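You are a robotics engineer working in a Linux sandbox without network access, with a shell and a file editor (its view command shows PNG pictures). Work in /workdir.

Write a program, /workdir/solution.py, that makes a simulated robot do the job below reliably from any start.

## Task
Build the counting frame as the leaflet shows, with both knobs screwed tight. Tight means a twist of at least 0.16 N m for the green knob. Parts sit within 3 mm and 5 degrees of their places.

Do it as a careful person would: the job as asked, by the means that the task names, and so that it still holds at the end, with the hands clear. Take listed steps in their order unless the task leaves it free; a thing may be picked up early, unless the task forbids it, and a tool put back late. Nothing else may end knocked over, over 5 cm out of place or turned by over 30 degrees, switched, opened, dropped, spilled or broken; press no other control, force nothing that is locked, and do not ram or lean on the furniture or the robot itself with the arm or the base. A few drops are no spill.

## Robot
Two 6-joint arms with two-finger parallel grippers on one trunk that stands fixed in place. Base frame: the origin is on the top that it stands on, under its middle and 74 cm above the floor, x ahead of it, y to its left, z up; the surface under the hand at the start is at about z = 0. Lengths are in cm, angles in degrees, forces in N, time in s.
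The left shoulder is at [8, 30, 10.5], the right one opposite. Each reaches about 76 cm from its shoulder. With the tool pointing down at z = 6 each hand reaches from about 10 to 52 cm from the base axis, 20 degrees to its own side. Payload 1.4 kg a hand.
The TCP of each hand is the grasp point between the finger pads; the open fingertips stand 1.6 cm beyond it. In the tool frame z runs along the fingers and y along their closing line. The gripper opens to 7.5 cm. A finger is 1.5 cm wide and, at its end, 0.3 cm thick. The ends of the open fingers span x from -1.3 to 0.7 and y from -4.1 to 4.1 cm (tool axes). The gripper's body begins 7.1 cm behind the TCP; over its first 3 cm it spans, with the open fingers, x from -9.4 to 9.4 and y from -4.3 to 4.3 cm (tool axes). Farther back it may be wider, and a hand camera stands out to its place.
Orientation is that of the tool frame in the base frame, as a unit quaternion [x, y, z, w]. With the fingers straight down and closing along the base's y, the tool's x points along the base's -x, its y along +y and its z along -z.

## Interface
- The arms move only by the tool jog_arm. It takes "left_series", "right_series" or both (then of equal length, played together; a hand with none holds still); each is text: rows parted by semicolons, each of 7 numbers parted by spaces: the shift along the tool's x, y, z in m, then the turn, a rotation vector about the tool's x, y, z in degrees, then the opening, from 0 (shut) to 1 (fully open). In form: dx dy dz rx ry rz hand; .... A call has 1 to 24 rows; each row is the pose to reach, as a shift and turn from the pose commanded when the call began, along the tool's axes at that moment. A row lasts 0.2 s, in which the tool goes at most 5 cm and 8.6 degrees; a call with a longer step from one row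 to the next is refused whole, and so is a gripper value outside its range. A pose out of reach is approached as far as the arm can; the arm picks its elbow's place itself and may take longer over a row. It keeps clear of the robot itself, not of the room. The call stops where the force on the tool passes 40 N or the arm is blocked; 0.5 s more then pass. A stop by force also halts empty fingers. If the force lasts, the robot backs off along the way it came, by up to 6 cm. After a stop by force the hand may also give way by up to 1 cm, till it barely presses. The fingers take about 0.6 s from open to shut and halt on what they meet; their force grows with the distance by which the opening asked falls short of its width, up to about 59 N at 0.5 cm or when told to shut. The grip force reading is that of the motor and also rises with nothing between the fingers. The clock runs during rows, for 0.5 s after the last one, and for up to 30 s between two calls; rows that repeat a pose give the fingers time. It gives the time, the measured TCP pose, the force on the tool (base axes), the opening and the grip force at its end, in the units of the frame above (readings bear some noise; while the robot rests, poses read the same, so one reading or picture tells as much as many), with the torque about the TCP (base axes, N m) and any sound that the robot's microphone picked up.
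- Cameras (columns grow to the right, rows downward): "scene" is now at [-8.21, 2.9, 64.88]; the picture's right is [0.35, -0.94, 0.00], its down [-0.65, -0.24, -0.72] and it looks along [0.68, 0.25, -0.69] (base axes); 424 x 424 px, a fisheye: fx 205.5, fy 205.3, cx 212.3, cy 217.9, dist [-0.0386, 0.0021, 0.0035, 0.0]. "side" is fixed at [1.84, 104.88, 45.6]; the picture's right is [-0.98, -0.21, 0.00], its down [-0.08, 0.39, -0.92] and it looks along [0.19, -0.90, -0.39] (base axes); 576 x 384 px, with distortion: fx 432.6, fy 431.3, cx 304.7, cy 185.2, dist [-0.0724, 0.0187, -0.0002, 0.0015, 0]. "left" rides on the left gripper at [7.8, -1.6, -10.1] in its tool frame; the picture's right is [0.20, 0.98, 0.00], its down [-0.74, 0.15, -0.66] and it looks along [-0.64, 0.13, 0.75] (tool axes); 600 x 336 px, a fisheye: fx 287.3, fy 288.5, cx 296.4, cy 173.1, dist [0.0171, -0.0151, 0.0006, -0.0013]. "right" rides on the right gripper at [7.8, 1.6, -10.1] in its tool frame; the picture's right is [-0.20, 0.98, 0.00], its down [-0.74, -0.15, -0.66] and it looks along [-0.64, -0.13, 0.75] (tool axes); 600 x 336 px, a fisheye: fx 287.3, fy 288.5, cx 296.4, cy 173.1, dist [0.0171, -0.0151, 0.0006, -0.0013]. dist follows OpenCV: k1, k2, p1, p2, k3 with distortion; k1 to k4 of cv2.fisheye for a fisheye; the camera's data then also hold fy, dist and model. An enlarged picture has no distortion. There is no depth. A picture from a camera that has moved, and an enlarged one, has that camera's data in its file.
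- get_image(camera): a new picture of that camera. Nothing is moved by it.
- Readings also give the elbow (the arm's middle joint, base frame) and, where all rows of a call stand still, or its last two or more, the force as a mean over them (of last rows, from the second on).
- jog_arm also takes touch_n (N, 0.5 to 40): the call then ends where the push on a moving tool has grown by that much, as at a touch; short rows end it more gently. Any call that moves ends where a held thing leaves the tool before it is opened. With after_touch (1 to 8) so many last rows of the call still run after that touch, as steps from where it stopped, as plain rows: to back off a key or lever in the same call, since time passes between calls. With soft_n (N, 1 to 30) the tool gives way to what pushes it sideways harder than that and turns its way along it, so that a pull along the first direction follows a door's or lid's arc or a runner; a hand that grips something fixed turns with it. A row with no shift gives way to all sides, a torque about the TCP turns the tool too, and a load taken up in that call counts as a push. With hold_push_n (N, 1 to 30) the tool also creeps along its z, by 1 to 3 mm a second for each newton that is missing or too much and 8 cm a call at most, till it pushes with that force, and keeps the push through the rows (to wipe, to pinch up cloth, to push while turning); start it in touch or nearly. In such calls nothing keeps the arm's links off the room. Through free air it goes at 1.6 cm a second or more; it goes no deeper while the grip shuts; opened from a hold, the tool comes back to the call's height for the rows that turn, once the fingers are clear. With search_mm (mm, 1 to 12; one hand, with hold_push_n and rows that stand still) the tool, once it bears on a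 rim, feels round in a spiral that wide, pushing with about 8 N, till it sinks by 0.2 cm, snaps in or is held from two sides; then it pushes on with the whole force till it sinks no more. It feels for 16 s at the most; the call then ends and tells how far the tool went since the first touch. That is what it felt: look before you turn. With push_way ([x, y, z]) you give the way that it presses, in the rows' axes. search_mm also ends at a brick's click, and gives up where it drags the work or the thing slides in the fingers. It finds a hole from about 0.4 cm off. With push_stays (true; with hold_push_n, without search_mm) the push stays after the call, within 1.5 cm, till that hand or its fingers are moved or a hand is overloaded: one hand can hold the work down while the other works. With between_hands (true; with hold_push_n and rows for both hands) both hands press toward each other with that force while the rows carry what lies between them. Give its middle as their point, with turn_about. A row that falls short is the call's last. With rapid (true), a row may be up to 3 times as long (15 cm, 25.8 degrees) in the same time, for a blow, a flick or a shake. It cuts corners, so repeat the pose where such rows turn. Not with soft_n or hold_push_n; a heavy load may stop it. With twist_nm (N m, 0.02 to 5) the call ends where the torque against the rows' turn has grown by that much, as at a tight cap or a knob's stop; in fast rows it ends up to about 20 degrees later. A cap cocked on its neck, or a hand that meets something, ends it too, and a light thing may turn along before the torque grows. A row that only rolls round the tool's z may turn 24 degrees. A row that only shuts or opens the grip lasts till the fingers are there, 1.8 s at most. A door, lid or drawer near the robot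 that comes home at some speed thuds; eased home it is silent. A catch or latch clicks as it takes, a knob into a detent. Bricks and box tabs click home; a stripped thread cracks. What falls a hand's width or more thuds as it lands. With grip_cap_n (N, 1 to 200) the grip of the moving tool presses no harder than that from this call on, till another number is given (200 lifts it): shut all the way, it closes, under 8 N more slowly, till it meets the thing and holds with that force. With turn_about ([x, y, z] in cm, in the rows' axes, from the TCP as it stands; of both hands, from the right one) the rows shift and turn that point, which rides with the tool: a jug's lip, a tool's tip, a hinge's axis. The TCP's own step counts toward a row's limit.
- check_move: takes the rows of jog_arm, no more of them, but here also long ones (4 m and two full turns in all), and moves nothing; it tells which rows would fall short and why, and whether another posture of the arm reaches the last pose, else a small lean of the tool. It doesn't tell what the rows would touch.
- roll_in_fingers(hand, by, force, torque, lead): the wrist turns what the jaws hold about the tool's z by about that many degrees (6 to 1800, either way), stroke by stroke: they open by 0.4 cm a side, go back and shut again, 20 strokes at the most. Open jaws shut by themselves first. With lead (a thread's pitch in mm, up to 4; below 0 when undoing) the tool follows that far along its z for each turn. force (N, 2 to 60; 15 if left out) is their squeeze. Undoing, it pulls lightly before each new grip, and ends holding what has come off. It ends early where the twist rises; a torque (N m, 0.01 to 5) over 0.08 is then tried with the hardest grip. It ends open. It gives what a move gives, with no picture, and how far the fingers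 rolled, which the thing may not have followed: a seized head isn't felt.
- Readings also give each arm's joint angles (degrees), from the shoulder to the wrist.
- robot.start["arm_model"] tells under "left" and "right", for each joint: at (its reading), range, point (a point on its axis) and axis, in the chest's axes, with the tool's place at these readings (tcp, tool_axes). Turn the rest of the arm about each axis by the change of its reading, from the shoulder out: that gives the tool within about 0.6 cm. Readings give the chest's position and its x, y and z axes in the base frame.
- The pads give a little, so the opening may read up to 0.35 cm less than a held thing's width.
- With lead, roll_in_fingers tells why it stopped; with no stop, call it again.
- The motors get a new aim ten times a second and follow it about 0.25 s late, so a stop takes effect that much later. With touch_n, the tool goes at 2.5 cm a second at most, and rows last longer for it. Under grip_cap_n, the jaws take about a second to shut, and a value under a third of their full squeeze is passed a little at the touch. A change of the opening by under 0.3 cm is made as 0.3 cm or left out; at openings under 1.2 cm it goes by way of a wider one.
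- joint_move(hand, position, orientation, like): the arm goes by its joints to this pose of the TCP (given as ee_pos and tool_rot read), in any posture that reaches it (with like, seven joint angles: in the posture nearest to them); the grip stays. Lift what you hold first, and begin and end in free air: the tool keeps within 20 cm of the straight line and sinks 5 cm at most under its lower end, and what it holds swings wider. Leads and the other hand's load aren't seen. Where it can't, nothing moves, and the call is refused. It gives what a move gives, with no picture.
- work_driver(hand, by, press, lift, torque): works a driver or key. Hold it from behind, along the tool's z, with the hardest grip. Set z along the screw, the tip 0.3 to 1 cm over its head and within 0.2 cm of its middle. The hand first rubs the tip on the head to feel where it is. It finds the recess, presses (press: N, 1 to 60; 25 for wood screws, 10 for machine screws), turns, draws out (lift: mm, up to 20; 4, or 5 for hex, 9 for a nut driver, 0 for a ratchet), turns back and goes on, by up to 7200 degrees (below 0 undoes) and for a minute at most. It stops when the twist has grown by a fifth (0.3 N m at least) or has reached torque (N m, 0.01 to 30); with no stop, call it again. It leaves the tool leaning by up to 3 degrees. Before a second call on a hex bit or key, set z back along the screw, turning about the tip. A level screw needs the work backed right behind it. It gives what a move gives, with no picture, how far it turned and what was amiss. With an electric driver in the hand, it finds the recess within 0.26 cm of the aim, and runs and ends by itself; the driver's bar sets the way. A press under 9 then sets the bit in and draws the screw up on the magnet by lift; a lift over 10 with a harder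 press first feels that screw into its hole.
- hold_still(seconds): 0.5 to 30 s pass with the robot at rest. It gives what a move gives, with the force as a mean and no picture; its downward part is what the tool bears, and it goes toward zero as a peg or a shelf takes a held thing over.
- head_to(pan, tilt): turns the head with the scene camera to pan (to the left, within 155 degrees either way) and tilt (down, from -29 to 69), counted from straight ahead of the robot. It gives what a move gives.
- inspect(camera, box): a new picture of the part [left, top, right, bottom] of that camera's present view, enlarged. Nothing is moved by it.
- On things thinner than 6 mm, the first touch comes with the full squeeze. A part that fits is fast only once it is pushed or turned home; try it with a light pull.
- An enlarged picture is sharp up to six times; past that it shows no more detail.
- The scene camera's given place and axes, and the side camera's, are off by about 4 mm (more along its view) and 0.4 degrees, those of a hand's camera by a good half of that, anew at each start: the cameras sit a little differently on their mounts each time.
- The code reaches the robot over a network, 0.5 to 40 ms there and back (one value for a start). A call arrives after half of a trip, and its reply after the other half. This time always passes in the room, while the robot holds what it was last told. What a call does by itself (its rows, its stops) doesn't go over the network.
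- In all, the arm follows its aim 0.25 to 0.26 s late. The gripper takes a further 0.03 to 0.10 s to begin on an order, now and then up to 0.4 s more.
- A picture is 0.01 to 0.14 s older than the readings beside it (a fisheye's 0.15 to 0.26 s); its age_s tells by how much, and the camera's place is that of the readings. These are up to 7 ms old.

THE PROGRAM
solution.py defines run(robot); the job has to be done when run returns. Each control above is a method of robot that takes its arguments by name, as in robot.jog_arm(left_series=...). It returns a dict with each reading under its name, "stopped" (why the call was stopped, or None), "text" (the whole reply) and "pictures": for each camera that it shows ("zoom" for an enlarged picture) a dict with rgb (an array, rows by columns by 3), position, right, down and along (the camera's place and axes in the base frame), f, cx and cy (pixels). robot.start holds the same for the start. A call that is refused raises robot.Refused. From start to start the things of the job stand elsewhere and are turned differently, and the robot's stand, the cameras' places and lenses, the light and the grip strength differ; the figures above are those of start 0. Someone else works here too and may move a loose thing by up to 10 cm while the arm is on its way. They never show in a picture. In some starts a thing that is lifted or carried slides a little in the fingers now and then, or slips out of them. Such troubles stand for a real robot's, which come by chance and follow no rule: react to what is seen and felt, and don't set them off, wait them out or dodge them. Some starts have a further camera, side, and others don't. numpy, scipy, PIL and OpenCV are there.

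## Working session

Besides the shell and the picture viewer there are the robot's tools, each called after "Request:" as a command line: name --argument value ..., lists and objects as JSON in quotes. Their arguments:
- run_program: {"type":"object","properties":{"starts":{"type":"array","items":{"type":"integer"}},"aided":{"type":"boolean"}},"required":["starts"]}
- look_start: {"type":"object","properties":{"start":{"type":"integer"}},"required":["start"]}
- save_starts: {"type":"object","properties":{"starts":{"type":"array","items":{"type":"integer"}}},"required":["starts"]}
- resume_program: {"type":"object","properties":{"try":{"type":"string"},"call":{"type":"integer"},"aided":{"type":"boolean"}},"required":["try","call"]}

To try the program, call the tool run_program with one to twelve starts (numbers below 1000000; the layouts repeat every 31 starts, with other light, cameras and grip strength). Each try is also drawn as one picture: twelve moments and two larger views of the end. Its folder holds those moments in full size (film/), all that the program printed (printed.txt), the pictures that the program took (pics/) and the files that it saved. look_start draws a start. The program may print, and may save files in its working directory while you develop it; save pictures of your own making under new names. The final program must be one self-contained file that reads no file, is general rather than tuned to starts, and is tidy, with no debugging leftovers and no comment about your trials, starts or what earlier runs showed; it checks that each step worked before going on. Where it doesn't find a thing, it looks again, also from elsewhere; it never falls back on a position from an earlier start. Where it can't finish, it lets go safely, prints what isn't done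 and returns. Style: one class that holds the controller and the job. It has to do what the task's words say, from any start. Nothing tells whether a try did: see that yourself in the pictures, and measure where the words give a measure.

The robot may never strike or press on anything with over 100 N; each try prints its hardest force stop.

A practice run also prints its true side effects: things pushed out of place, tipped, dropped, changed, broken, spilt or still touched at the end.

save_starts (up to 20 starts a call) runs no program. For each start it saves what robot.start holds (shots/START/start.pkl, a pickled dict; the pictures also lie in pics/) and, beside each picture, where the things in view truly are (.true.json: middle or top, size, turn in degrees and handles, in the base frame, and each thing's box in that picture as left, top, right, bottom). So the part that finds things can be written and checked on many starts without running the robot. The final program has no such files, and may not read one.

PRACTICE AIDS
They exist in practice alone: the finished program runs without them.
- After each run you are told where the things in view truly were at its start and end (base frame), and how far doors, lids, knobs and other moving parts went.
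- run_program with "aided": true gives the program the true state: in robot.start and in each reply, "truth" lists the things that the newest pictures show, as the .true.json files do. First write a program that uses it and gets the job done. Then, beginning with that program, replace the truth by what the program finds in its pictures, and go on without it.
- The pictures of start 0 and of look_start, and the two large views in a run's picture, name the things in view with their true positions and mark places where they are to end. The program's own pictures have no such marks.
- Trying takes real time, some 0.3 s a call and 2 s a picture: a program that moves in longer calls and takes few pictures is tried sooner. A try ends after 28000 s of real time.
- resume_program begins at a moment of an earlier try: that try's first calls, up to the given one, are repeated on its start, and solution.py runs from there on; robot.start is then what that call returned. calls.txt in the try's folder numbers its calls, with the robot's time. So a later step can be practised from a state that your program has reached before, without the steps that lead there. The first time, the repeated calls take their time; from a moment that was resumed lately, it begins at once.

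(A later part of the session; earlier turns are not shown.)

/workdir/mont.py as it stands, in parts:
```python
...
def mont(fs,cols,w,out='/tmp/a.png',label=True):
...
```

```bash
cd /workdir; cat src/d_vision.py src/e_plan.py
```

```text
    # ---- Pictures ------------------------------------------------------------------------

    def make_view(self, eye, picture):
        rgb = picture['rgb'].astype(np.float32)
        axes = np.array([picture['right'], picture['down'], picture['along']]).T
        red, green, blue = np.log(cv2.GaussianBlur(rgb, (0, 0), 0.8) + 12).transpose(2, 0, 1)
        greenness, warmth = 2 * green - red - blue, red - blue
        if eye in self.lenses:
            tint = self.lenses[eye]['tint']
        else:
            grey = (np.abs(greenness) < 0.12) & (warmth < 0.08) & (warmth > -0.3) & (green > 3.9)
            tint = float(np.median(greenness[grey])) if grey.sum() > 500 else 0.0
        return dict(eye=eye, rgb=rgb, sharp=cv2.GaussianBlur(rgb, (0, 0), 0.7), soft=cv2.GaussianBlur(rgb, (0, 0), 3.5),
                    given=pose(picture['position'], turn(turn_vector(axes))),
                    focal=np.array([picture['f'], picture.get('fy', picture['f'])]),
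                    centre=np.array([picture['cx'], picture['cy']]), size=np.array(rgb.shape[1::-1]),
                    fisheye=picture['dist'] if picture.get('model') == 'fisheye' else None,
                    tint=tint, greenness=greenness - tint, warmth=warmth, level=green, paints={})

    def picture(self, eye, points=None):
        """A new view from a camera: all of it, or enlarged round some points."""
        if points is None:
            picture = self.robot.get_image(camera=eye)['pictures'][eye]
        else:
            lens = self.lenses[eye]
            pixels = self.project(lens, self.where(eye + ' eye'), np.reshape(points, (-1, 3)))
            pixels = np.clip(pixels, 0, lens['size'])
            half = np.clip(np.ptp(pixels, axis=0).max() / 2 + 10, lens['size'].max() / 12, lens['size'].min() / 2 - 1)
            middle = np.clip((pixels.min(0) + pixels.max(0)) / 2, half, lens['size'] - half)
            box = [int(value) for value in np.concatenate([middle - half, middle + half])]
            picture = self.robot.inspect(camera=eye, box=box)['pictures']['zoom']
        view = self.make_view(eye, picture)
        if eye == 'scene':
            self.head = view['given']
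        else:
            arm = self.arms[eye]
            arm['angles'] = self.motor_angles(eye, view['given'] @ inverse(arm['mount']), arm['angles'])
        return view

    def turn_head(self, point):
        offset = np.asarray(point) - self.head[:3, 3]
        pan, tilt = heading(offset), np.degrees(np.arctan2(-offset[2], np.hypot(*offset[:2])))
        if unit(offset) @ self.head[:3, 2] < np.cos(np.radians(12)):
            self.take_reading(self.robot.head_to(pan=float(pan), tilt=float(min(tilt, 68))))
            self.take_reading(self.robot.hold_still(seconds=0.5))
            self.picture('scene')
            self.loosen('scene eye', [0.02, 0.02, 0.02, 0.03, 0.03, 0.03])

    @staticmethod
    def project(lens, camera, points):
        local = (points - camera[:3, 3]) @ camera[:3, :3]
        if lens['fisheye'] is None:
            return lens['centre'] + lens['focal'] * local[..., :2] / np.maximum(local[..., 2:], 1e-3)
        radius = np.linalg.norm(local[..., :2], axis=-1, keepdims=True) + 1e-9
        angle = np.arctan2(radius, local[..., 2:])
        bent = angle * np.polyval(np.append(lens['fisheye'][::-1], 1), np.minimum(angle ** 2, 2))
        return lens['centre'] + lens['focal'] * local[..., :2] / radius * bent

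    @staticmethod
    def sample(image, pixels):
        grid = pixels.reshape(-1, pixels.shape[-2], 2).astype(np.float32)
        values = cv2.remap(image, grid, None, cv2.INTER_LINEAR, borderMode=cv2.BORDER_REPLICATE)
        return values.reshape(pixels.shape[:-1] + image.shape[2:])

    @staticmethod
    def paint_map(view, paint):
        """How well each pixel's colour fits a paint, from 0 to 1."""
        if paint not in view['paints']:
            def rise(values, low, high):
                return np.clip((values - low) / (high - low), 0, 1)
            green, warm, level = view['greenness'], view['warmth'], view['level']
            view['paints'][paint] = {
                'wood': lambda: rise(green, 0.0, 0.07) * rise(green, 0.45, 0.3) * rise(warm, 0.08, 0.2),
                'red': lambda: rise(green, -0.2, -0.4) * rise(warm, 0.15, 0.4),
                'yellow': lambda: rise(green, 0.2, 0.4) * rise(warm, 0.3, 0.6),
                'blue': lambda: rise(warm, -0.3, -0.55),
                'green': lambda: rise(green, 0.2, 0.45) * rise(warm, 0.35, 0.15),
                'dark': lambda: rise(np.abs(green), 0.25, 0.12) * rise(warm, 0.3, 0.15) * rise(level, 5.1, 4.8),
                'steel': lambda: rise(np.abs(green), 0.25, 0.12) * rise(warm, 0.2, 0.05),
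                'hole': lambda: rise(cv2.blur(level, (45, 45)) - level, 0.1, 0.4),
                'white': lambda: rise(np.abs(green), 0.12, 0.06) * rise(warm, 0.2, 0.1) * rise(level, 4.6, 4.85),
            }[paint]().astype(np.float32)
        return view['paints'][paint]

    # ---- Tracking by outlines ------------------------------------------------------------

    def placed_solids(self):
        frames = {name: self.where(name) for name in self.things}
        return [(name, frames[name], part) for name, thing in self.things.items() for part in SHAPES[thing['kind']]]

    @staticmethod
    def hidden(eye, points, solids, owners):
        """Which points lie behind one of the solids, other than the one that they belong to."""
        result = np.zeros(len(points), bool)
        rays = points - eye
        lengths = np.linalg.norm(rays, axis=1)
        for index, (_, frame, part) in enumerate(solids):
            if part['paint'] == 'hole':
                continue
            middle = carry(frame, part['middle']) - eye
            near = np.linalg.norm(np.cross(rays, middle), axis=1) < (np.linalg.norm(part['half']) + 0.2) * lengths
            near = np.flatnonzero(near & ~result & (owners != index))
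            planes = part['planes']
            room = 0.06 - planes[:, :3] @ carry(inverse(frame), eye) - planes[:, 3]
            slopes = rays[near] @ frame[:3, :3] @ planes[:, :3].T + 1e-9
            enter = np.where(slopes < 0, room / slopes, 0).max(1)
            leave = np.where(slopes > 0, room / slopes, 9).min(1)
            result[near] = (enter < leave) & (enter < 1)
        return result

    def outline(self, view, names, spacing=5):
        """Points on the visible outlines of things, with their outward directions and their owners."""
        camera = self.where(view['eye'] + ' eye')
        eye = camera[:3, 3]
        solids = self.placed_solids()
        found = [np.zeros((0, 7))]
        for index, (name, frame, part) in enumerate(solids):
            if name not in names or part['paint'] is None:
                continue
            corners = carry(frame, part['points'])
            rays = unit(corners - eye)
            ahead = unit(rays.mean(0))
            if (rays @ ahead).min() < 0.1 or (rays @ camera[:3, 2]).max() < 0.3:
                continue
            across = unit(np.cross(ahead, [0.31, 0.53, 0.79]))
            flat = rays @ np.array([across, np.cross(ahead, across)]).T / (rays @ ahead)[:, None]
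            ring = cv2.convexHull((1000 * flat).astype(np.float32), returnPoints=False)[:, 0]
            after = np.roll(ring, -1)
            run = np.append(0, np.cumsum(np.linalg.norm(rays[after] - rays[ring], axis=1))) * view['focal'][0]
            count = int(np.clip(run[-1] / spacing, 12, 1500))
            at = np.interp((np.arange(count) + 0.5) * run[-1] / count, run, np.arange(len(run)))
            side = at.astype(int)
            first, second = corners[ring[side]], corners[after[side]]
            weight = (at - side) / np.linalg.norm(second - eye, axis=1)
            weight /= weight + (1 - at + side) / np.linalg.norm(first - eye, axis=1)
            outward = unit(np.cross(first - eye, second - eye))
            outward *= -np.sign(outward @ ahead)[:, None]
            found.append(np.column_stack([first + weight[:, None] * (second - first), outward, np.full(count, index)]))
        found = np.vstack(found)
        pixels = self.project(view, camera, found[:, :3])
        found = found[np.all((pixels > 4) & (pixels < view['size'] - 5), axis=1)
                      & (unit(found[:, :3] - eye) @ camera[:3, 2] > 0.45)]
        owners = found[:, 6].astype(int)
        edge = dict(points=found[:, :3], outward=found[:, 3:6], owners=owners,
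                    names=np.array([name for name, _, _ in solids])[owners],
                    paints=np.array([str(part['paint']) for _, _, part in solids])[owners])
        nearer = 0.5 * (edge['paints'] == 'hole')[:, None] * unit(eye - edge['points'])
        seen = ~self.hidden(eye, edge['points'] + nearer, solids, owners)
        return {key: values[seen] for key, values in edge.items()}

    def linearise(self, view, edge):
        """The outline's pixels, their outward normals, and how the filter's errors would move them."""
        camera, points = self.where(view['eye'] + ' eye'), edge['points']
        pixels = self.project(view, camera, points)
        slopes = np.stack([(self.project(view, camera, points + 1e-4 * axis) - pixels) * 1e4 for axis in np.eye(3)], 2)
        along = unit((slopes @ np.cross(edge['outward'], points - camera[:3, 3])[..., None])[..., 0])
        normals = np.column_stack([-along[:, 1], along[:, 0]])
        normals *= np.sign(np.einsum('ni,nij,nj->n', normals, slopes, edge['outward']))[:, None]
        by_twist = np.concatenate([slopes, np.cross(points[:, None], slopes)], 2)
        flow = np.zeros((len(points), 2, len(self.cov)))
        own = self.sway(view['eye'] + ' eye')
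        for name in set(edge['names']):
            flow[edge['names'] == name] = by_twist[edge['names'] == name] @ (self.sway(name) - own)
        return pixels, normals, flow

    def paint_at(self, view, paints, pixels):
        """The fit of each outline point's paint at its row of pixels."""
        values = np.zeros(pixels.shape[:-1], np.float32)
        for paint in set(paints):
            values[paints == paint] = self.sample(self.paint_map(view, paint), pixels[paints == paint])
        return values

    def search(self, view, names, root):
        """Tries out many likely errors and returns those under which the outlines fit the colours best."""
        edge = self.outline(view, names)
        if len(edge['points']) < 8:
            return np.zeros(len(root))
        chosen = self.random.permutation(len(edge['points']))[:350]
        edge = {key: values[chosen] for key, values in edge.items()}
        pixels, normals, flow = self.linearise(view, edge)
        _, sizes, modes = np.linalg.svd(flow.reshape(-1, len(root)) @ root, full_matrices=False)
        sizes = sizes / np.sqrt(len(pixels))
        modes = root @ modes[:min(8, np.sum(sizes > 1.2))].T
        count = modes.shape[1]
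        if not count:
            return np.zeros(len(root))
        moves = (flow @ modes).astype(np.float32)
        best, spread = np.zeros((1, count)), 1.4 * (sizes[:count] / sizes[0]) ** 0.5
        for scale in (1, 0.5, 0.25, 0.12, 0.06):
            tries = best[self.random.integers(len(best), size=700)]
            tries = np.vstack([best, tries + self.random.normal(size=tries.shape) * scale * spread])
            shifted = pixels[:, None] + (moves @ tries.T.astype(np.float32)).transpose(0, 2, 1)
            step = max(2.5, 0.25 * scale * sizes[0]) * normals[:, None]
            fit = self.paint_at(view, edge['paints'], shifted - step) - self.paint_at(view, edge['paints'], shifted + step)
            score = 60 * fit.mean(0) - 0.5 * np.sum(tries ** 2, axis=1)
            best, spread = tries[np.argsort(-score)[:12]], 1.4 * (sizes[0] / sizes[:count]) ** 0.5
        return modes @ best[0]

    def find_edges(self, view, edge, pixels, normals, reach, size):
        """Along each normal, the offset of the likeliest edge and how far it can be trusted."""
        offsets = np.arange(-np.ceil(reach) - 1, np.ceil(reach) + 1.1, 0.5)

        def line(shift):
            return pixels[:, None] + (offsets + shift)[..., None] * normals[:, None]

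        along = 1.5 * np.column_stack([-normals[:, 1], normals[:, 0]])[:, None]
        sharp, soft = (sum(self.sample(image, line(0.5) + side * along) - self.sample(image, line(-0.5) + side * along)
                           for side in (-1, 0, 1)) / 3 for image in (view['sharp'], view['soft']))
        change = sharp - soft
        change = 2.5 * change - 1.5 * change.mean(2, keepdims=True)
        strength = 1.35 * np.linalg.norm(change, axis=2) / (self.sample(view['soft'], line(0)).mean((1, 2))[:, None] + 20)
        strength *= np.sum(sharp * (sharp - soft), axis=2) > 0
        # Lacquer mirrors the room at its rim and shows its colour only farther in.
        rim = np.where(np.isin(edge['paints'], LACQUERS), 0.2 * size, 0)[:, None]
        inside = np.max([self.paint_at(view, edge['paints'], line(-depth)) for depth in (2, 2 + rim / 2, 3 + rim)], axis=0)
        paint = (inside * (1 - 0.6 * self.paint_at(view, edge['paints'], line(3))))[:, 1:-1]
        before, peak, after = strength[:, :-2], strength[:, 1:-1], strength[:, 2:]
        trust = (peak >= before) * (peak > after) * peak ** 2 / (peak ** 2 + 0.07 ** 2) * paint
        offsets = offsets[1:-1]
        pick = np.arange(len(pixels)), np.argmax(trust * peak ** 0.3 * np.exp(-(offsets / reach) ** 2), axis=1)
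        bend = np.minimum(before[pick] - 2 * peak[pick] + after[pick], -1e-6)
        return offsets[pick[1]] + np.clip(0.25 * (before[pick] - after[pick]) / bend, -0.5, 0.5), trust[pick]

    def track(self, view, names=None):
        """Updates the filter from the outlines in a view. Returns the share of each outline that was found."""
        if names is None:
            names = [name for name in self.things if name in self.slots]
        values, vectors = np.linalg.eigh(self.cov)
        root = (vectors * np.sqrt(np.abs(values)))[:, values > 1e-7]
        total = self.search(view, names, root)
        self.correct(total)
        support, count = {}, root.shape[1]
        for reach in (10, 7, 5, 3.5, 2.5, 2.5):
            edge = self.outline(view, names)
            if len(edge['points']) < 8:
                break
            pixels, normals, flow = self.linearise(view, edge)
            rates = np.einsum('ni,nij->nj', normals, flow)
            eye = self.where(view['eye'] + ' eye')[:3, 3]
            size = view['focal'][0] / np.linalg.norm(edge['points'] - eye, axis=1)       # pixels to the cm
            reach *= max(1, np.median(size) / 35)
            offsets, trust = self.find_edges(view, edge, pixels, normals, reach, size)
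            offsets += rates @ total
            # In any one view, each solid may look a little too large or small, and a little shifted.
            quirks = np.column_stack([np.hypot(0.35, 0.015 * size), normals * np.hypot(0.15, 0.015 * size)[:, None]])
            owned = edge['owners'][:, None] == np.unique(edge['owners'])
            design = np.hstack([rates @ root, (owned[:, :, None] * quirks[:, None]).reshape(len(pixels), -1)])
            misfit = offsets - rates @ total
            for _ in range(3):
                weights = trust / (1 + (misfit / (0.45 * reach)) ** 2) ** 2
                weighted = design.T * (weights / (0.7 ** 2 + (0.03 * size) ** 2))
                information = weighted @ design + np.eye(len(weighted))
                solution = np.linalg.solve(information, weighted @ offsets)
                misfit = offsets - design @ solution
            self.correct(root @ solution[:count] - total)
            total = root @ solution[:count]
            self.cov = root @ np.linalg.inv(information)[:count, :count] @ root.T
            support = {str(name): (float(weights[edge['names'] == name].mean()), int(np.sum(edge['names'] == name)))
                       for name in set(edge['names'])}
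        return support

    # ---- Planning ------------------------------------------------------------------------

    def arm_balls(self, hand, angles, opening=None, load=None):
        """Balls (x, y, z, radius) that cover the arm and the hand, the latter with its load (kind, pose in hand)."""
        arm = self.arms[hand]
        links = self.chain(hand, np.reshape(angles, (-1, 6)))
        joints = self.joint_axes(hand, links)[1]
        limbs = []
        for first, second, count, radius in ((0, 1, 2, 5.0), (1, 2, 8, 3.8), (2, 3, 8, 3.6), (3, 4, 3, 3.8)):
            part = np.linspace(0, 1, count)[:, None]
            centres = joints[:, first, None] * (1 - part) + joints[:, second, None] * part
            limbs.append(np.dstack([centres, np.full(centres.shape[:2], radius)]))
        half = (self.width(hand) if opening is None else opening) / 2
        lens = self.things[hand + ' eye']['pose']
        camera = carry(lens, [0, 0, -1.1])
        balls = [(*camera, 1.9)] + [(-4.4, 0, z, 3.3) for z in (-12, -15, -18)]
        balls += [(*(camera + part * ([-2, 0, -15] - camera)), 1.0) for part in (0.25, 0.45, 0.65)]
        balls += [(x, y, -8.6, 1.6) for x in (-7.8, -4.4, -1.0) for y in (-3.2, 0, 3.2)]
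        for side in (-1, 1):
            balls += [(x, side * (half + r), z, r) for x, z, r in (
                (0.25, 1.4, 0.2), (-0.45, 1.4, 0.2), (0.3, 0.4, 0.25), (-1.2, 0.4, 0.25), (0.35, -0.8, 0.35),
                (-0.9, -0.8, 0.35), (-2.1, -0.8, 0.35), (0.2, -2.3, 0.6), (-1.5, -2.3, 0.6), (-3.1, -2.3, 0.6),
                (0, -4.2, 1.0), (-2.1, -4.2, 1.0), (-4.2, -4.2, 1.0), (-0.2, -6.3, 1.3), (-3, -6.3, 1.3),
                (-5.8, -6.3, 1.3), (-8.4, -6.9, 1.2))]
        if load is not None:
            kind, grip = load
            if kind == 'rod':
                balls += [(*carry(grip, [0, 0, z]), 0.5) for z in np.linspace(0.5, ROD_LENGTH - 0.5, 13)]
            elif kind == 'rail':
                balls += [(*carry(grip, [x, y, 0.85]), 0.9) for x in np.linspace(-11, 11, 15) for y in (-0.8, 0.8)]
            else:
                balls.append((*grip[:3, 3], 1.45))
        balls = np.array(balls)
        centres = carry(links[:, 5] @ arm['tool'], balls[:, :3])
        return np.hstack(limbs), np.dstack([centres, np.broadcast_to(balls[:, 3], centres.shape[:2])])

    def load(self, hand):
        thing = self.things.get(self.arms[hand]['held'])
        return thing and (thing['kind'], thing['pose'])

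    def clearance(self, hand, angles, opening=None, load=None, ignore=(), alone=False):
        """For each posture, the least gap to the table, the things on it and the robot itself."""
        def gap(first, second):
            distance = np.linalg.norm(first[:, :, None, :3] - second[:, None, :, :3], axis=3)
            return (distance - first[:, :, None, 3] - second[:, None, :, 3]).min((1, 2))

        limbs, tool = self.arm_balls(hand, angles, opening, load)
        balls = np.hstack([limbs[:, 3:], tool])
        bulk = np.hstack([limbs[:, 3:], tool[:, :16], tool[:, 16::3]])
        gaps = [gap(bulk, MAST[None]) - 1, gap(bulk[:, limbs.shape[1] - 3:], limbs[:, :9]) - 1]
        if 'table' not in ignore:
            gaps.append((balls[..., 2] - balls[..., 3]).min(1))
        other = HANDS[hand == 'left']
        other_limbs, other_tool = self.arm_balls(other, self.true_angles(other), load=self.load(other))
        gaps.append(gap(bulk, other_limbs[:, :2] if alone else np.hstack([other_limbs, other_tool[:, ::2]])) - 1.5)
        for name, frame, part in self.placed_solids():
            if name not in ignore and self.things[name]['parent'] not in HANDS:
                beyond = np.abs(carry(inverse(frame), balls[..., :3]) - part['middle']) - part['half']
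                distance = np.linalg.norm(np.maximum(beyond, 0), axis=2) + np.minimum(beyond.max(2), 0)
                gaps.append((distance - balls[..., 3]).min(1))
        return np.min(gaps, axis=0)

    def subdivide(self, hand, corners, step):
        """Postures along straight joint moves, so that no part of the hand goes much over a step between two."""
        path = []
        for first, second in zip(corners, corners[1:]):
            ends = self.tool_pose(hand, np.linspace(first, second, 5))
            shift = np.linalg.norm(np.diff(ends[:, :3, 3], axis=0), axis=1).sum()
            angle = np.linalg.norm(turn_vector(ends[1:, :3, :3] @ ends[:-1, :3, :3].transpose(0, 2, 1)), axis=1).sum()
            count = int(max(shift, angle / 2.2, np.abs(second - first).max() / 3) / step) + 1
            path.append(np.linspace(first, second, count + 1)[1:])
        return np.vstack(path)

    def route(self, hand, goal):
        """Corners of a clear way, in joint space, from here to a posture."""
        arm, load, start = self.arms[hand], self.load(hand), self.true_angles(hand)
        ends = np.array([start, goal])
        needs = np.minimum(self.clearance(hand, ends, load=load) - 0.15, 1.5)
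        end_points = self.tool_pose(hand, ends)[:, :3, 3]

        def clear(first, second):
            for step in (5.0, 1.2):
                path = self.subdivide(hand, [first, second], step)
                away = np.linalg.norm(self.tool_pose(hand, path)[:, None, :3, 3] - end_points, axis=2)
                need = np.minimum((needs + 0.15 * np.maximum(away - 1, 0)).min(1), 1.5)
                if np.any(self.clearance(hand, path, load=load) < need):
                    return False
            return True

        if clear(start, goal):
            return [start, goal]
        # Otherwise the hand rises at both ends, and further corners are drawn at random.
        nodes, lifts = [start, goal], (3, 6, 10, 14, 18)
        for end, frame in zip(ends, self.tool_pose(hand, ends)):
            raised = pose(frame[:3, 3] + np.outer(lifts, UP), frame[:3, :3])
            nodes += list(np.clip(self.solve(hand, raised, end)[0], arm['low'] + arm['bias'], arm['high'] + arm['bias']))
        nodes, known = np.array(nodes), {}
        for attempt in range(8):
            if attempt:
                part = self.random.random((25, 1))
                extra = start + part * (goal - start) + [0, -12, -12, -5, 0, 0]
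                extra += self.random.normal(size=(25, 6)) * (8 + 3 * attempt) * [1, 1, 1, 1, 0.5, 0.7]
                nodes = np.vstack([nodes, np.clip(extra, arm['low'] + arm['bias'], arm['high'] + arm['bias'])])
            usable = np.append([True, True], self.clearance(hand, nodes[2:], load=load) > max(needs.min(), 0.3))
            lengths = np.linalg.norm((nodes[:, None] - nodes) * [1, 1, 1, 0.7, 0.5, 0.3], axis=2) + 5
            lengths[~usable] = lengths[:, ~usable] = np.inf
            for _ in range(60):
                for (first, second), free in known.items():
                    if not free:
                        lengths[first, second] = lengths[second, first] = np.inf
                before = shortest_path(lengths, indices=1, return_predecessors=True)[1]
                if before[0] < 0:
                    break
                order = [0]
                while order[-1] != 1:
                    order.append(before[order[-1]])
                for leg in zip(order, order[1:]):
                    if leg not in known:
                        known[leg] = clear(*nodes[list(leg)])
                    if not known[leg]:
                        break
                else:
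                    return list(nodes[order])
        raise Trouble(f'no clear way for the {hand} hand')

    def travel(self, hand, goal):
        """Takes the hand, clear of everything, to a tool pose or a posture."""
        if np.ndim(goal) == 2:
            angles, margins = self.solve(hand, goal)
            if margins[0] < -2.5:
                raise Trouble(f'the {hand} hand cannot reach {goal[:3, 3].round(1)}')
            goal = angles[0]
        for _ in range(3):
            corners = self.route(hand, goal)
            step = 2.0 if self.arms[hand]['held'] else 2.8
            path = self.subdivide(hand, corners, step)
            last = path[-2] if len(path) > 1 else corners[0]
            if self.follow(hand, np.vstack([path[:-1], (path[-1] + last) / 2, path[-1]]), rest=2):
                return
        raise Trouble(f'the {hand} hand was stopped on its way')
```

```bash
cd /workdir; cat src/f_handle.py src/g_job.py; cat harness.py; cat solution.py
```

```text
    # ---- Choosing grips ------------------------------------------------------------------

    @staticmethod
    def grips(kind):
        """The tool poses, in a part's frame, with which it may be held."""
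        heights, tilts = np.array(HANDLING[kind]['grips'], float).T
        return pose(np.outer(heights, UP), tool_rotation(0, tilts)) @ pose(-SEAT)

    def rate(self, hand, poses, opening, ignore):
        """The cost of each row of tool poses, by reach, room and ease. Infinite where it cannot be done."""
        shoulder = self.arms[hand]['points'][0]
        offset = poses[:, 0, :3, 3] - shoulder
        roll = (heading(poses[:, 0, :3, 1]) - 90 - heading(offset) + 180) % 360 - 180
        costs = np.where((np.abs(roll) < 125) & (np.linalg.norm(offset, axis=1) < 70), (roll / 70) ** 2, np.inf)
        margins, gaps = np.full(len(poses), 99.0), np.full(len(poses), 99.0)
        for column in range(poses.shape[1]):
            open_ = np.flatnonzero(np.isfinite(costs))
            if not len(open_):
                return costs
            angles, margin = self.solve(hand, poses[open_, column])
            margins[open_] = np.minimum(margins[open_], margin)
            gaps[open_] = np.minimum(gaps[open_], self.clearance(hand, angles, opening, None, ignore, alone=True))
            costs[(margins < 0) | (gaps < 0.1)] = np.inf
        return costs + 2 * np.exp(-np.maximum(margins, 0) / 4) + 4 * np.exp(-np.maximum(gaps, 0) / 0.5)

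    def holds(self, hand, name, frame, lift):
        """For each grip, the best tool pose that holds a part at a pose and lifts it from there, and its cost."""
        kind = self.things[name]['kind']
        spins = upright([0, 0, 0], np.arange(0.0, 360, 180 if kind == 'rail' else 15))
        tools = frame @ spins @ self.grips(kind)[:, None]
        rows = np.stack([tools, pose(lift * UP) @ tools, tools @ pose([0, 0, -3])], 2)
        costs = self.rate(hand, rows.reshape(-1, 3, 4, 4), HANDLING[kind]['opening'], (name, 'table', 'tray'))
        costs = costs.reshape(tools.shape[:2])
        return tools[np.arange(len(tools)), costs.argmin(1)], costs.min(1)

    def plan(self, name, goal, lift):
        """The cheapest way for one hand to take a part to a pose: cost, hand, and the tool's pose at both ends."""
        best = (np.inf, None, None, None)
        kind = self.things[name]['kind']
        for hand in HANDS:
            takes, take_costs = self.holds(hand, name, self.where(name), HANDLING[kind]['lift'])
            if np.isfinite(take_costs.min()):
                puts, put_costs = self.holds(hand, name, goal, lift)
                costs = take_costs + put_costs + (np.array(HANDLING[kind]['grips'])[:, 1] / 35) ** 2
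                i = costs.argmin()
                if costs[i] < best[0]:
                    best = (costs[i], hand, takes[i], puts[i])
        return best

    # ---- Handling ------------------------------------------------------------------------

    def park(self, hand):
        outward = -105
        posture = np.array([outward, -15, 80, 75, 90, 0.0])
        if np.abs(self.arms[hand]['angles'] - posture).max() > 10:
            self.travel(hand, posture)

    def look(self, hand, points=None):
        """Updates the filter from a hand's camera and then, enlarged round some points, from it and the head's."""
        support = self.track(self.picture(hand))
        if points is not None:
            self.track(self.picture(hand, points))
            self.look_down(points)
        return support

    def look_down(self, points):
        self.turn_head(np.mean(points, axis=0))
        return self.track(self.picture('scene', points))

    def poise(self, hand, aim, height, spots, within):
        """Lines the hand up at a height over a tool pose, so that the shoulder alone will lower it there.

        The pose is asked of aim after each look; spots are the points of the tool's frame that must be in line.
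        Returns the shoulder's angle at that pose and the TCP's way for a degree of it.
        """
        for looks in range(5):
            posture = self.line(hand, aim(), 5)[-1]
            points = carry(self.where(hand), spots)
            lever = np.linalg.norm(self.levers(hand, self.where(hand)[:3, 3])[1])
            raised = posture - SHOULDER * height / lever
            if looks == 4 or looks and self.astray(hand, posture, points) < 1.5 * within:
                return posture[1], lever
            if not looks or np.abs(raised - self.true_angles(hand)).max() > 0.8:
                self.follow(hand, self.subdivide(hand, [self.true_angles(hand), raised], 0.8))
            self.settle(hand, posture, carry(self.where(hand), spots), within)
            self.look(hand, (carry(aim(), spots)[:, None] + [[3, 3, 3], [-3, -3, -3]]).reshape(-1, 3))

    def take(self, hand, name, tool):
        """Grips a part with the tool at a pose, and lifts it."""
        arm, kind = self.arms[hand], self.things[name]['kind']
        handling = HANDLING[kind]
        self.park(HANDS[hand == 'left'])
        arm['opening'] = handling['opening']
        spot = carry(inverse(self.where(name)) @ tool, SEAT)

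        def aim():
            return pose(carry(self.where(name), spot), tool[:3, :3]) @ pose(-SEAT)

        self.travel(hand, aim() @ pose([0, 0, -4.5]))
        self.look(hand)
        angle, _ = self.poise(hand, aim, 0.8, [SEAT], 0.1)
        if self.nod(hand, angle) > 0.2:
            self.nod(hand, angle)
        self.set_opening(hand, 0)
        self.grasped(hand, name)
        self.glide(hand, pose(handling['lift'] * UP) @ self.where(hand), 0.6)
        self.look(hand)

    def grasped(self, hand, name):
        """Enters in the filter that the fingers have shut on a part and centred it."""
        self.arms[hand]['held'] = name
        self.attach(name, hand)
        seat = self.where(hand) @ pose(SEAT)
        spot = carry(inverse(self.where(name)), seat[:3, 3]) * UP
        self.loosen(name, [0.05, 0.5, 0.1, 2, 1, 2], seat)
        kind = self.things[name]['kind']
        for offset in {'rod': ([0, 0, 0], [0, 0, -10]), 'rail': ([-10, 0, 0], [10, 0, 0], [0, 0, -5])}.get(kind, ([0, 0, 0],)):
            self.pin(name, spot + offset, hand, [0, 0, 0], [FREE, 0.05 + 0.01 * np.linalg.norm(offset), FREE])

    def tool_for(self, hand, goal, plan=None):
        """The tool pose that gives the held part a pose; a round part may turn to suit the planned tool pose."""
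        grip = inverse(self.things[self.arms[hand]['held']]['pose'])
        if plan is not None:
            spin = heading(plan[:3, 1]) - heading((goal @ grip)[:3, 1])
            if self.load(hand)[0] == 'rail':
                spin = 180 * round(spin / 180)
            goal = goal @ upright([0, 0, 0], spin)
        return goal @ grip

    def release(self, hand, parent):
        name = self.arms[hand]['held']
        self.attach(name, parent)
        self.arms[hand]['held'] = None
        self.set_opening(hand, HANDLING[self.things[name]['kind']]['opening'])

    def enter(self, hand, goal, plan, spots, depth):
        """Sets the held part onto or into its mate. It first touches at the pose that goal gives."""
        name = self.arms[hand]['held']

        def aim():
            return self.tool_for(hand, goal(), plan)

        self.travel(hand, pose(1.5 * UP) @ aim())
        self.look(hand)
        for _ in range(3):
            angle, lever = self.poise(hand, aim, 0.9, carry(self.things[name]['pose'], spots), 0.06)
            if self.nod(hand, angle + (depth + 0.3) / lever) < 0.6:
                return
            self.nod(hand, angle - 1.0 / lever)
        raise Trouble(f'the {name} does not go in')

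    # ---- The job -------------------------------------------------------------------------

    def on_base(self, x, z):
        return self.where('base') @ pose([x, 0, z])

    def fit_rod(self, name, x):
        _, hand, take, put = self.plan(name, self.on_base(x, HOLE_FLOOR), 3.2)
        self.take(hand, name, take)
        self.enter(hand, lambda: self.on_base(x, PLATE_TOP), put, [[0, 0, 0]], 0.6)
        self.glide(hand, self.tool_for(hand, self.on_base(x, HOLE_FLOOR - 0.1), put), 0.3)
        self.release(hand, 'base')
        self.put(name, 'rod', pose([x, 0, HOLE_FLOOR]), [0.03, 0.03, 0.03, 0.7, 0.7, 0], 'base')
        self.glide(hand, self.where(hand) @ pose([0, 0, -3]))
        self.look(hand)

    def thread_bead(self, name, rod, count):
        def over_rod(height):
            return pose(carry(self.where(rod), [0, 0, ROD_LENGTH + height]))

        _, hand, take, put = self.plan(name, over_rod(0), 2.8)
        self.take(hand, name, take)
        self.enter(hand, lambda: over_rod(BEAD_HEIGHT / 2), put, [[0, 0, -BEAD_HEIGHT / 2]], 0.7)
        self.glide(hand, self.tool_for(hand, over_rod(-0.8), put), 0.4)
        self.release(hand, 'base')
        x = self.things[rod]['pose'][0, 3]
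        self.put(name, self.things[name]['kind'], pose([x, 0, PLATE_TOP + (count + 0.5) * BEAD_HEIGHT]), [0.1, 0.1, 0.05, 0, 0, 0], 'base')
        self.loosen(rod, [0, 0, 0, 0.7, 0.7, 0])
        self.glide(hand, self.where(hand) @ pose([0, 0, -3]))
        self.look(hand)

"""development aids: logging, truth, overlays"""
import sys, time, pickle, json, os
sys.path.insert(0,'/workdir')
from core import *
import core
np.set_printoptions(precision=2,suppress=True,linewidth=170)
class Link:
    def __init__(s,robot):
        s._r=robot; s.start=robot.start; s.Refused=robot.Refused; s.n=0; s.log=[]; s.truth=robot.start.get('truth'); s.t=0
    def __getattr__(s,name):
        def call(**k):
            r=getattr(s._r,name)(**k); s.n+=1
            if r.get('truth'): s.truth=r['truth']
            s.t=r.get('t',s.t)
            s.log.append((s.n,name,k,{a:b for a,b in r.items() if a not in('pictures',)}))
            if name in('jog_arm','joint_move','roll_in_fingers'):
                extra=[l for l in r['text'].split('\n') if not l.startswith(('left_','right_','chest','head','t:','truth')) and 'allow a turn' not in l and 'mean' not in l]
                if extra or r['stopped']: print(f'  [{s.n}] !!',r['stopped'],extra)
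            return r
        return call
class Dev(FrameBuilder):
    shots=True
    def __init__(s,robot,resume=None):
        link=robot if isinstance(robot,Link) else Link(robot)
        if resume:
            d=pickle.load(open(resume,'rb')); link.n=d.pop('_n'); s.__dict__.update(d); s.robot=link
        else: super().__init__(link)
    def checkpoint(s,tag):
        d={k:v for k,v in s.__dict__.items() if k!='robot'}; d['_n']=s.robot.n
        pickle.dump(d,open(f'ck_{s.robot.n}.pkl','wb')); print(f'== {tag}: call {s.robot.n} t={s.robot.t}')
    def save(s): pickle.dump(s.robot.log,open('log.pkl','wb'))
    def overlay(s,view,names=None):
        im=np.clip(view['rgb'][:,:,::-1],0,255).astype(np.uint8).copy()
        e=s.outline(view,names or [n for n in s.things if n in s.slots])
        for u in s.project(view,s.where(view['eye']+' eye'),e['points']): cv2.circle(im,tuple(int(x) for x in np.round(u*8)),6,(255,0,255),-1,cv2.LINE_AA,3)
        return im
    def track(s,view,names=None,**k):
        if getattr(s,'dump',False):
            pickle.dump({k:v for k,v in s.__dict__.items() if k!='robot'}|{'_n':s.robot.n,'_names':names,'_view':{k:(v.astype(np.uint8) if k=='rgb' else v) for k,v in view.items() if k in('rgb','eye','given','focal','centre','fisheye')}},open(f'tr_{s.robot.n:04d}.pkl','wb'))
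        r=super().track(view,names,**k)
        if s.shots: cv2.imwrite(f'ov_{s.robot.n:04d}_{view["eye"]}.jpg',s.overlay(view,names),[1,88])
        return r
    def from_truth(s,tr,noise=0):
        cnt={}; rods=[]; beads=[]
        for t in tr:
            n=t['name']; c=np.array(t['centre'],float); y=t['yaw']
            if 'base' in n: s.put('base','base',upright([c[0],c[1],0],y),[.1,.1,0,0,0,.5])
            elif 'rail' in n: s.put('rail','rail',upright([c[0],c[1],0],y),[.1,.1,0,0,0,.5])
            elif 'tray' in n: pass
            elif 'rod' in n: rods.append((c,y))
            else:
                k='knob' if 'knob' in n else n.split()[0]; cnt[k]=cnt.get(k,0)+1
                s.put(f'{k} {cnt[k]}',k,upright(c),[.1,.1,0,0,0,0])
                if k!='knob': beads.append((c,y))
        if beads: m=np.mean([c for c,y in beads],0); s.put('tray','tray',upright([m[0],m[1],0],beads[0][1]),[0]*6)
        m=np.mean([c for c,y in rods],0); s.put('holder','holder',upright([m[0],m[1],0],heading(rods[-1][0]-rods[0][0])),[0]*6)
        for i,(c,y) in enumerate(rods): s.put(f'rod {i+1}','rod',upright([c[0],c[1],.5]),[.3,.3,0,2,2,0])
    def true_of(s,name):
        w=s.where(name); kind=s.things[name]['kind']; key={'base':'base','rail':'rail','rod':'rod','knob':'knob'}.get(kind,kind)
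        c=carry(w,{'base':[0,0,9.3],'rail':[0,0,.85],'rod':[0,0,8]}.get(kind,[0,0,0]))
        ts=[t for t in s.robot.truth or [] if key in t['name']]
        if not ts: return None
        t=min(ts,key=lambda t:np.linalg.norm(c-t['centre']))
        return f"{name}: true {t['centre']} yaw {t['yaw']} tilt {t['tilt']} | est-true {c-t['centre']} lean {lean(w):.1f}"

class T(Dev):
    """prints what happens"""
    focus='base'
    def track(s,view,names=None):
        e=view['eye']; h=getattr(s,'hand','left'); n=s.focus; held=s.arms[h]['held']
        def rel():
            if held: return carry(s.where(held),[0,0,0])-s.where('base')[:3,3]
            return s.where(h)[:3,3]-carry(s.where(n),[0,0,13] if 'rod' in n else [0,0,0])
        a=rel(); sup=super().track(view,names)
        print(f'  [{s.robot.n}] see {e} f{view["focal"][0]:.0f} moved',rel()-a,{k:(round(a,2),b) for k,(a,b) in sup.items() if k in(n,'base') or 'finger' in k})
        return sup
    def err(s,hand,goal):
        w=s.where(hand); return f'{w[:3,3]-goal[:3,3]} rot {turn_vector(w[:3,:3]@goal[:3,:3].T)}'
    def settle(s,hand,posture,points,within):
        n=s.robot.n; e=s.astray(hand,posture,points); super().settle(hand,posture,points,within); print(f'  [{s.robot.n}] settle x{s.robot.n-n} {e:.2f} -> {s.astray(hand,posture,points):.2f}',posture-s.true_angles(hand))
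    def nod(s,hand,angle):
        a=s.true_angles(hand); r=super().nod(hand,angle); print(f'  [{s.robot.n}] nod short {r:.2f}',s.true_angles(hand)-a,'F',s.reading[hand+'_wrist_force']); return r
    def glide(s,hand,goal,*a,**k):
        r=super().glide(hand,goal,*a,**k); print(f'  [{s.robot.n}] glide',s.err(hand,goal),'F',s.reading[hand+'_wrist_force']); return r
    def travel(s,hand,goal):
        t=time.time(); super().travel(hand,goal); print(f'  [{s.robot.n}] travel',hand,s.err(hand,goal) if np.ndim(goal)==2 else '',s.arms[hand]['angles'].round(),round(time.time()-t,1))
    def take(s,hand,name,tool):
        s.hand=hand; s.focus=name; print('TAKE',hand,name,tool[:3,3],'tilt',round(180-lean(tool))); super().take(hand,name,tool); print('  width',s.width(hand),'grip',s.things[name]['pose'][:3,3],s.true_of(name))
    def poise(s,hand,*a):
        r=super().poise(hand,*a); print('  poised',s.true_of(s.focus),'|',(s.true_of('base') or '').split('|')[-1]); return r
import sys; sys.path.insert(0,'/workdir')
from harness import *
def run(robot):
    d=T(robot,resume='/workdir/runs/018_start0/ck_246.pkl'); t=time.time()
    hand='left'; name='knob 1'; x=POST_X; G=pose([0,0,.2],tool_rotation(0,27))@pose(-SEAT); arm=d.arms[hand]
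    def tr():
        k=[t for t in d.robot.truth if 'knob' in t['name'] and t['centre'][2]>10][0]; b=[t for t in d.robot.truth if 'base' in t['name']][0]
        return f"knob {k['centre']} {k['yaw']} base {b['centre'][:2]} {b['yaw']} tilt {b['tilt']} est-true {d.where(name)[:3,3]-k['centre']} F {d.reading[hand+'_wrist_force']} M {d.reading[hand+'_torque']} w {d.width(hand)}"
    def see():
        d.loosen('base',[.15,.15,0,0,0,.6]); FrameBuilder.track(d,d.picture(hand))
    try:
        d.release(hand,'base'); d.put(name,'knob',pose([x,0,19.2]),[.02,.02,.1,0,0,0],'base'); d.loosen('base',[.3,.3,0,0,0,1]); see(); d.look_down(carry(d.where('base'),[[-12,0,0],[12,0,0],[12,0,18],[-12,0,18]]))
        for k in range(18):
            c=d.where(name)[:3,3]; bearing=heading(c-arm['points'][0])
            d.follow(hand,d.solve(hand,upright(c,bearing+np.arange(-60,56,6.))@G)[0]); see()
            c=d.where(name)[:3,3]; goal=upright(c,bearing+54)@G; print('off',d.where(hand)[:3,3]-goal[:3,3])
            d.settle(hand,d.solve(hand,goal)[0][0],[c],.1)
            d.set_opening(hand,0); print(k,'shut',tr()); d.checkpoint('shut')
            for part in np.split(np.arange(48,-61,-6.)[1:],3):
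                d.follow(hand,d.solve(hand,upright(c-[0,0,.9],bearing+part)@G)[0]); see(); print('   ',tr())
                if d.reading[hand+'_torque'][2]>.35: return
            d.follow(hand,d.solve(hand,upright(c,bearing+part[-1])@G)[0])
            d.set_opening(hand,4.6); d.loosen(name,[0,0,.05,0,0,0]); see()
    finally:
        d.save(); print('time',time.time()-t)
```

View /workdir/start0/pics/000_scene.png

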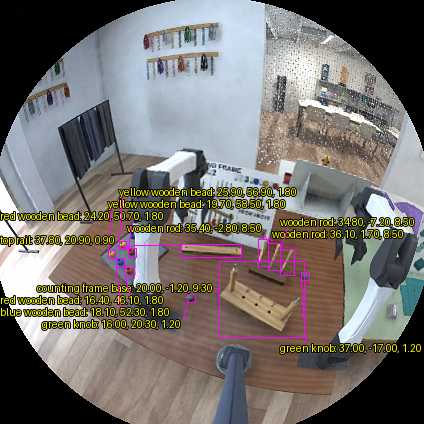

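```bash
cd /workdir; cat t19.py; cat mont.py; cat ana.py; ls runs; cat shots/0/pics/*scene*.true.json | head -60; ls shots/0/pics
```

```text
from harness import *
from ana import Fake
b=Dev(Fake(pickle.load(open('shots/0/start.pkl','rb'))))
a=b.arms['left']; a['low']=a['low']-JOINT_MARGIN; a['high']=a['high']+JOINT_MARGIN
print('min tilt; rows z, cols radius from J1 axis'); rs=np.arange(12,62,4); print('   ',rs)
for z in (17,18,19,20,21):
    row=[]
    for r in rs:
        ts=np.arange(-5,50.); q,m=b.solve('left',pose([6+r,30,z],tool_rotation(0,ts)))
        row.append(int(ts[np.argmax(m>0)]) if (m>0).any() else -99)
    print(z,np.array(row))
for st in range(31):
    tr=json.load(open(f'shots/{st}/pics/000_scene.true.json'))['things']
    al={}
    for f in os.listdir(f'shots/{st}/pics'):
        if f.endswith('.true.json'):
            for t in json.load(open(f'shots/{st}/pics/'+f))['things']: al[(t['name'],tuple(t['centre']))]=t
    B=[t for t in al.values() if 'base' in t['name']][0]; F=upright(B['centre'],B['yaw'])
    def rad(p): return [int(np.hypot(p[0]-6,p[1]-s)) for s in(30,-30)]
    print(st,B['centre'][:2],B['yaw'],'posts',[rad(carry(F,[x,0,0])) for x in(-9.8,9.8)],'rail',[(t['centre'][:2],t['yaw'],rad(t['centre'])) for t in al.values() if 'rail' in t['name']],'knobs',[rad(t['centre']) for t in al.values() if 'knob' in t['name']])
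import cv2,numpy as np,glob,sys
def mont(fs,cols,w,out='/tmp/a.png',label=True):
    ims=[]
    for f in fs:
        i=cv2.imread(f) if isinstance(f,str) else f
        h=int(round(i.shape[0]*w/i.shape[1]))
        i=cv2.resize(i,(w,h),interpolation=cv2.INTER_CUBIC if w>i.shape[1] else cv2.INTER_AREA)
        if label and isinstance(f,str): cv2.putText(i,'/'.join(f.split('/')[-3::2]),(3,14),0,0.45,(0,255,255),1)
        ims.append(i)
    rows=[]
    for k in range(0,len(ims),cols):
        r=ims[k:k+cols]; H=max(i.shape[0] for i in r)
        R=np.zeros((H,w*cols,3),np.uint8)
        for j,i in enumerate(r): R[:i.shape[0],j*w:(j+1)*w]=i
        rows.append(R)
    cv2.imwrite(out,np.vstack(rows))
if __name__=='__main__':
    mont(sys.argv[3:],int(sys.argv[1]),int(sys.argv[2]))
from harness import *
class Fake:
    class Refused(Exception): pass
    def __init__(s,st): s.start=st
def replay(run,st):
    s0=pickle.load(open(f'shots/{st%31}/start.pkl','rb')); log=pickle.load(open(run+'/log.pkl','rb'))
    b=FrameBuilder(Fake(s0)); out=[]
    for n,name,k,r in log:
        if name!='jog_arm': continue
        for h in HANDS:
            if h+'_series' in k:
                arm=b.arms[h]; rows=np.array([[float(x) for x in row.split()] for row in k[h+'_series'].split(';')])
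                cmds=arm['command']@pose(rows[:,:3]*100,turn(rows[:,3:6])); q0=arm['angles'].copy()
                c0=b.solve(h,arm['command'],q0)[0][0]
                b.take_reading(r); arm['command']=cmds[-1] if not r['stopped'] else b.read_pose(h)
                qc=b.solve(h,cmds[-1],arm['angles'])[0][0]
                out.append(dict(n=n,h=h,q0=q0,q=arm['angles'].copy(),c0=c0,c=qc,rows=len(rows),raw=np.array(r[h+'_joint angles'])[JOINTS],fk=b.tool_pose(h,np.array(r[h+'_joint angles'])[JOINTS]),rp=b.read_pose(h)))
    return out
if __name__=='__main__':
    o=replay(sys.argv[1],int(sys.argv[2]))
    for x in o[int(sys.argv[3]):int(sys.argv[4])]:
        print('%3d %s %2d'%(x['n'],x['h'][0],x['rows']),'dc',' '.join('%6.2f'%v for v in x['c']-x['c0']),'| dq',' '.join('%6.2f'%v for v in x['q']-x['q0']),'| c-q',' '.join('%5.2f'%v for v in x['c']-x['q']))
    print('fk-read',np.abs([x['fk'][:3,3]-x['rp'][:3,3] for x in o]).max(0),np.mean([turn_vector(x['fk'][:3,:3].T@x['rp'][:3,:3]) for x in o if x['h']=='left'],0))
003_start3
004_start0
004_start6
004_start9
005_start3
006_start11
006_start3
006_start7
007_start3
008_start3
009_start0
010_start3
010_start7
011_start3
012_start3
012_start7
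012_start9
013_start0
014_start0
015_start0
016_start0
017_start0
018_start0
019_start0
{"time_s": 0.0, "things": [{"name": "counting frame base", "centre": [20.0, -1.2, 9.3], "size": [23.6, 8.0, 18.6], "yaw": 74.0, "tilt": 0, "foot_top_z": [0.0, 18.6], "box": [219, 261, 304, 337]}, {"name": "wooden rod", "centre": [36.1, 1.7, 8.5], "size": [1.0, 1.0, 16.0], "yaw": -99.0, "tilt": 0, "foot_top_z": [0.5, 16.5], "box": [258, 239, 268, 266]}, {"name": "wooden rod", "centre": [35.4, -2.8, 8.5], "size": [1.0, 1.0, 16.0], "yaw": -99.0, "tilt": 0, "foot_top_z": [0.5, 16.5], "box": [268, 243, 280, 270]}, {"name": "wooden rod", "centre": [34.8, -7.2, 8.5], "size": [1.0, 1.0, 16.0], "yaw": -99.0, "tilt": 0, "foot_top_z": [0.5, 16.5], "box": [280, 249, 294, 275]}, {"name": "red wooden bead", "centre": [24.2, 50.7, 1.8], "size": [3.2, 3.0, 2.6], "yaw": -105.0, "tilt": 0, "foot_top_z": [0.5, 3.1], "box": [128, 248, 136, 257]}, {"name": "red wooden bead", "centre": [16.4, 46.1, 1.8], "size": [3.2, 3.0, 2.6], "yaw": -105.0, "tilt": 0, "foot_top_z": [0.5, 3.1], "box": [125, 267, 134, 276]}, {"name": "yellow wooden bead", "centre": [19.7, 58.5, 1.8], "size": [3.2, 3.0, 2.6], "yaw": -105.0, "tilt": 0, "foot_top_z": [0.5, 3.1], "box": [108, 250, 115, 258]}, {"name": "yellow wooden bead", "centre": [28.8, 42.9, 1.8], "size": [3.2, 3.0, 2.6], "yaw": -105.0, "tilt": 0, "foot_top_z": [0.5, 3.1]}, {"name": "yellow wooden bead", "centre": [25.9, 56.9, 1.8], "size": [3.2, 3.0, 2.6], "yaw": -105.0, "tilt": 0, "foot_top_z": [0.5, 3.1], "box": [119, 241, 126, 249]}, {"name": "blue wooden bead", "centre": [18.1, 52.3, 1.8], "size": [3.2, 3.0, 2.6], "yaw": -105.0, "tilt": 0, "foot_top_z": [0.5, 3.1], "box": [116, 258, 124, 267]}, {"name": "blue wooden bead", "centre": [22.6, 44.5, 1.8], "size": [3.2, 3.0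, 2.6], "yaw": -105.0, "tilt": 0, "foot_top_z": [0.5, 3.1]}, {"name": "blue wooden bead", "centre": [32.1, 55.2, 1.8], "size": [3.2, 3.0, 2.6], "yaw": -105.0, "tilt": 0, "foot_top_z": [0.5, 3.1]}, {"name": "blue wooden bead", "centre": [30.4, 49.0, 1.8], "size": [3.2, 3.0, 2.6], "yaw": -105.0, "tilt": 0, "foot_top_z": [0.5, 3.1]}, {"name": "top rail", "centre": [37.8, 20.9, 0.9], "size": [23.6, 3.2, 1.7], "yaw": -75.0, "tilt": 0, "foot_top_z": [0.0, 1.7], "box": [181, 244, 241, 257]}, {"name": "green knob", "centre": [16.0, 20.3, 1.2], "size": [2.8, 2.8, 2.4], "yaw": 100.0, "tilt": 0, "foot_top_z": [0.0, 2.4], "box": [187, 294, 195, 302]}, {"name": "green knob", "centre": [37.0, -17.0, 1.2], "size": [2.8, 2.8, 2.4], "yaw": 162.0, "tilt": 0, "foot_top_z": [0.0, 2.4], "box": [301, 272, 309, 280]}]}000_left.json
000_left.png
000_left.true.json
000_right.json
000_right.png
000_right.true.json
000_scene.json
000_scene.png
000_scene.true.json
000_side.json
000_side.png
000_side.true.json
```

```bash
cd /workdir; python3 - <<'E'
import cv2,numpy as np
from mont import mont
ims=[]
for s in range(16):
    i=cv2.imread(f'shots/{s}/pics/000_scene.png')[130:424]
    cv2.putText(i,str(s),(5,280),0,0.7,(0,255,255),2); ims.append(i)
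mont(ims,4,480,'/tmp/a.png')
ims=[]
for s in range(16,31):
    i=cv2.imread(f'shots/{s}/pics/000_scene.png')[130:424]
    cv2.putText(i,str(s),(5,280),0,0.7,(0,255,255),2); ims.append(i)
mont(ims,4,480,'/tmp/b.png')
E
```

```text
[ WARN:0@0.290] global loadsave.cpp:275 findDecoder imread_('shots/24/pics/000_scene.png'): can't open/read file: check file path/integrity
Traceback (most recent call last):
  File "<stdin>", line 10, in <module>
TypeError: 'NoneType' object is not subscriptable
```

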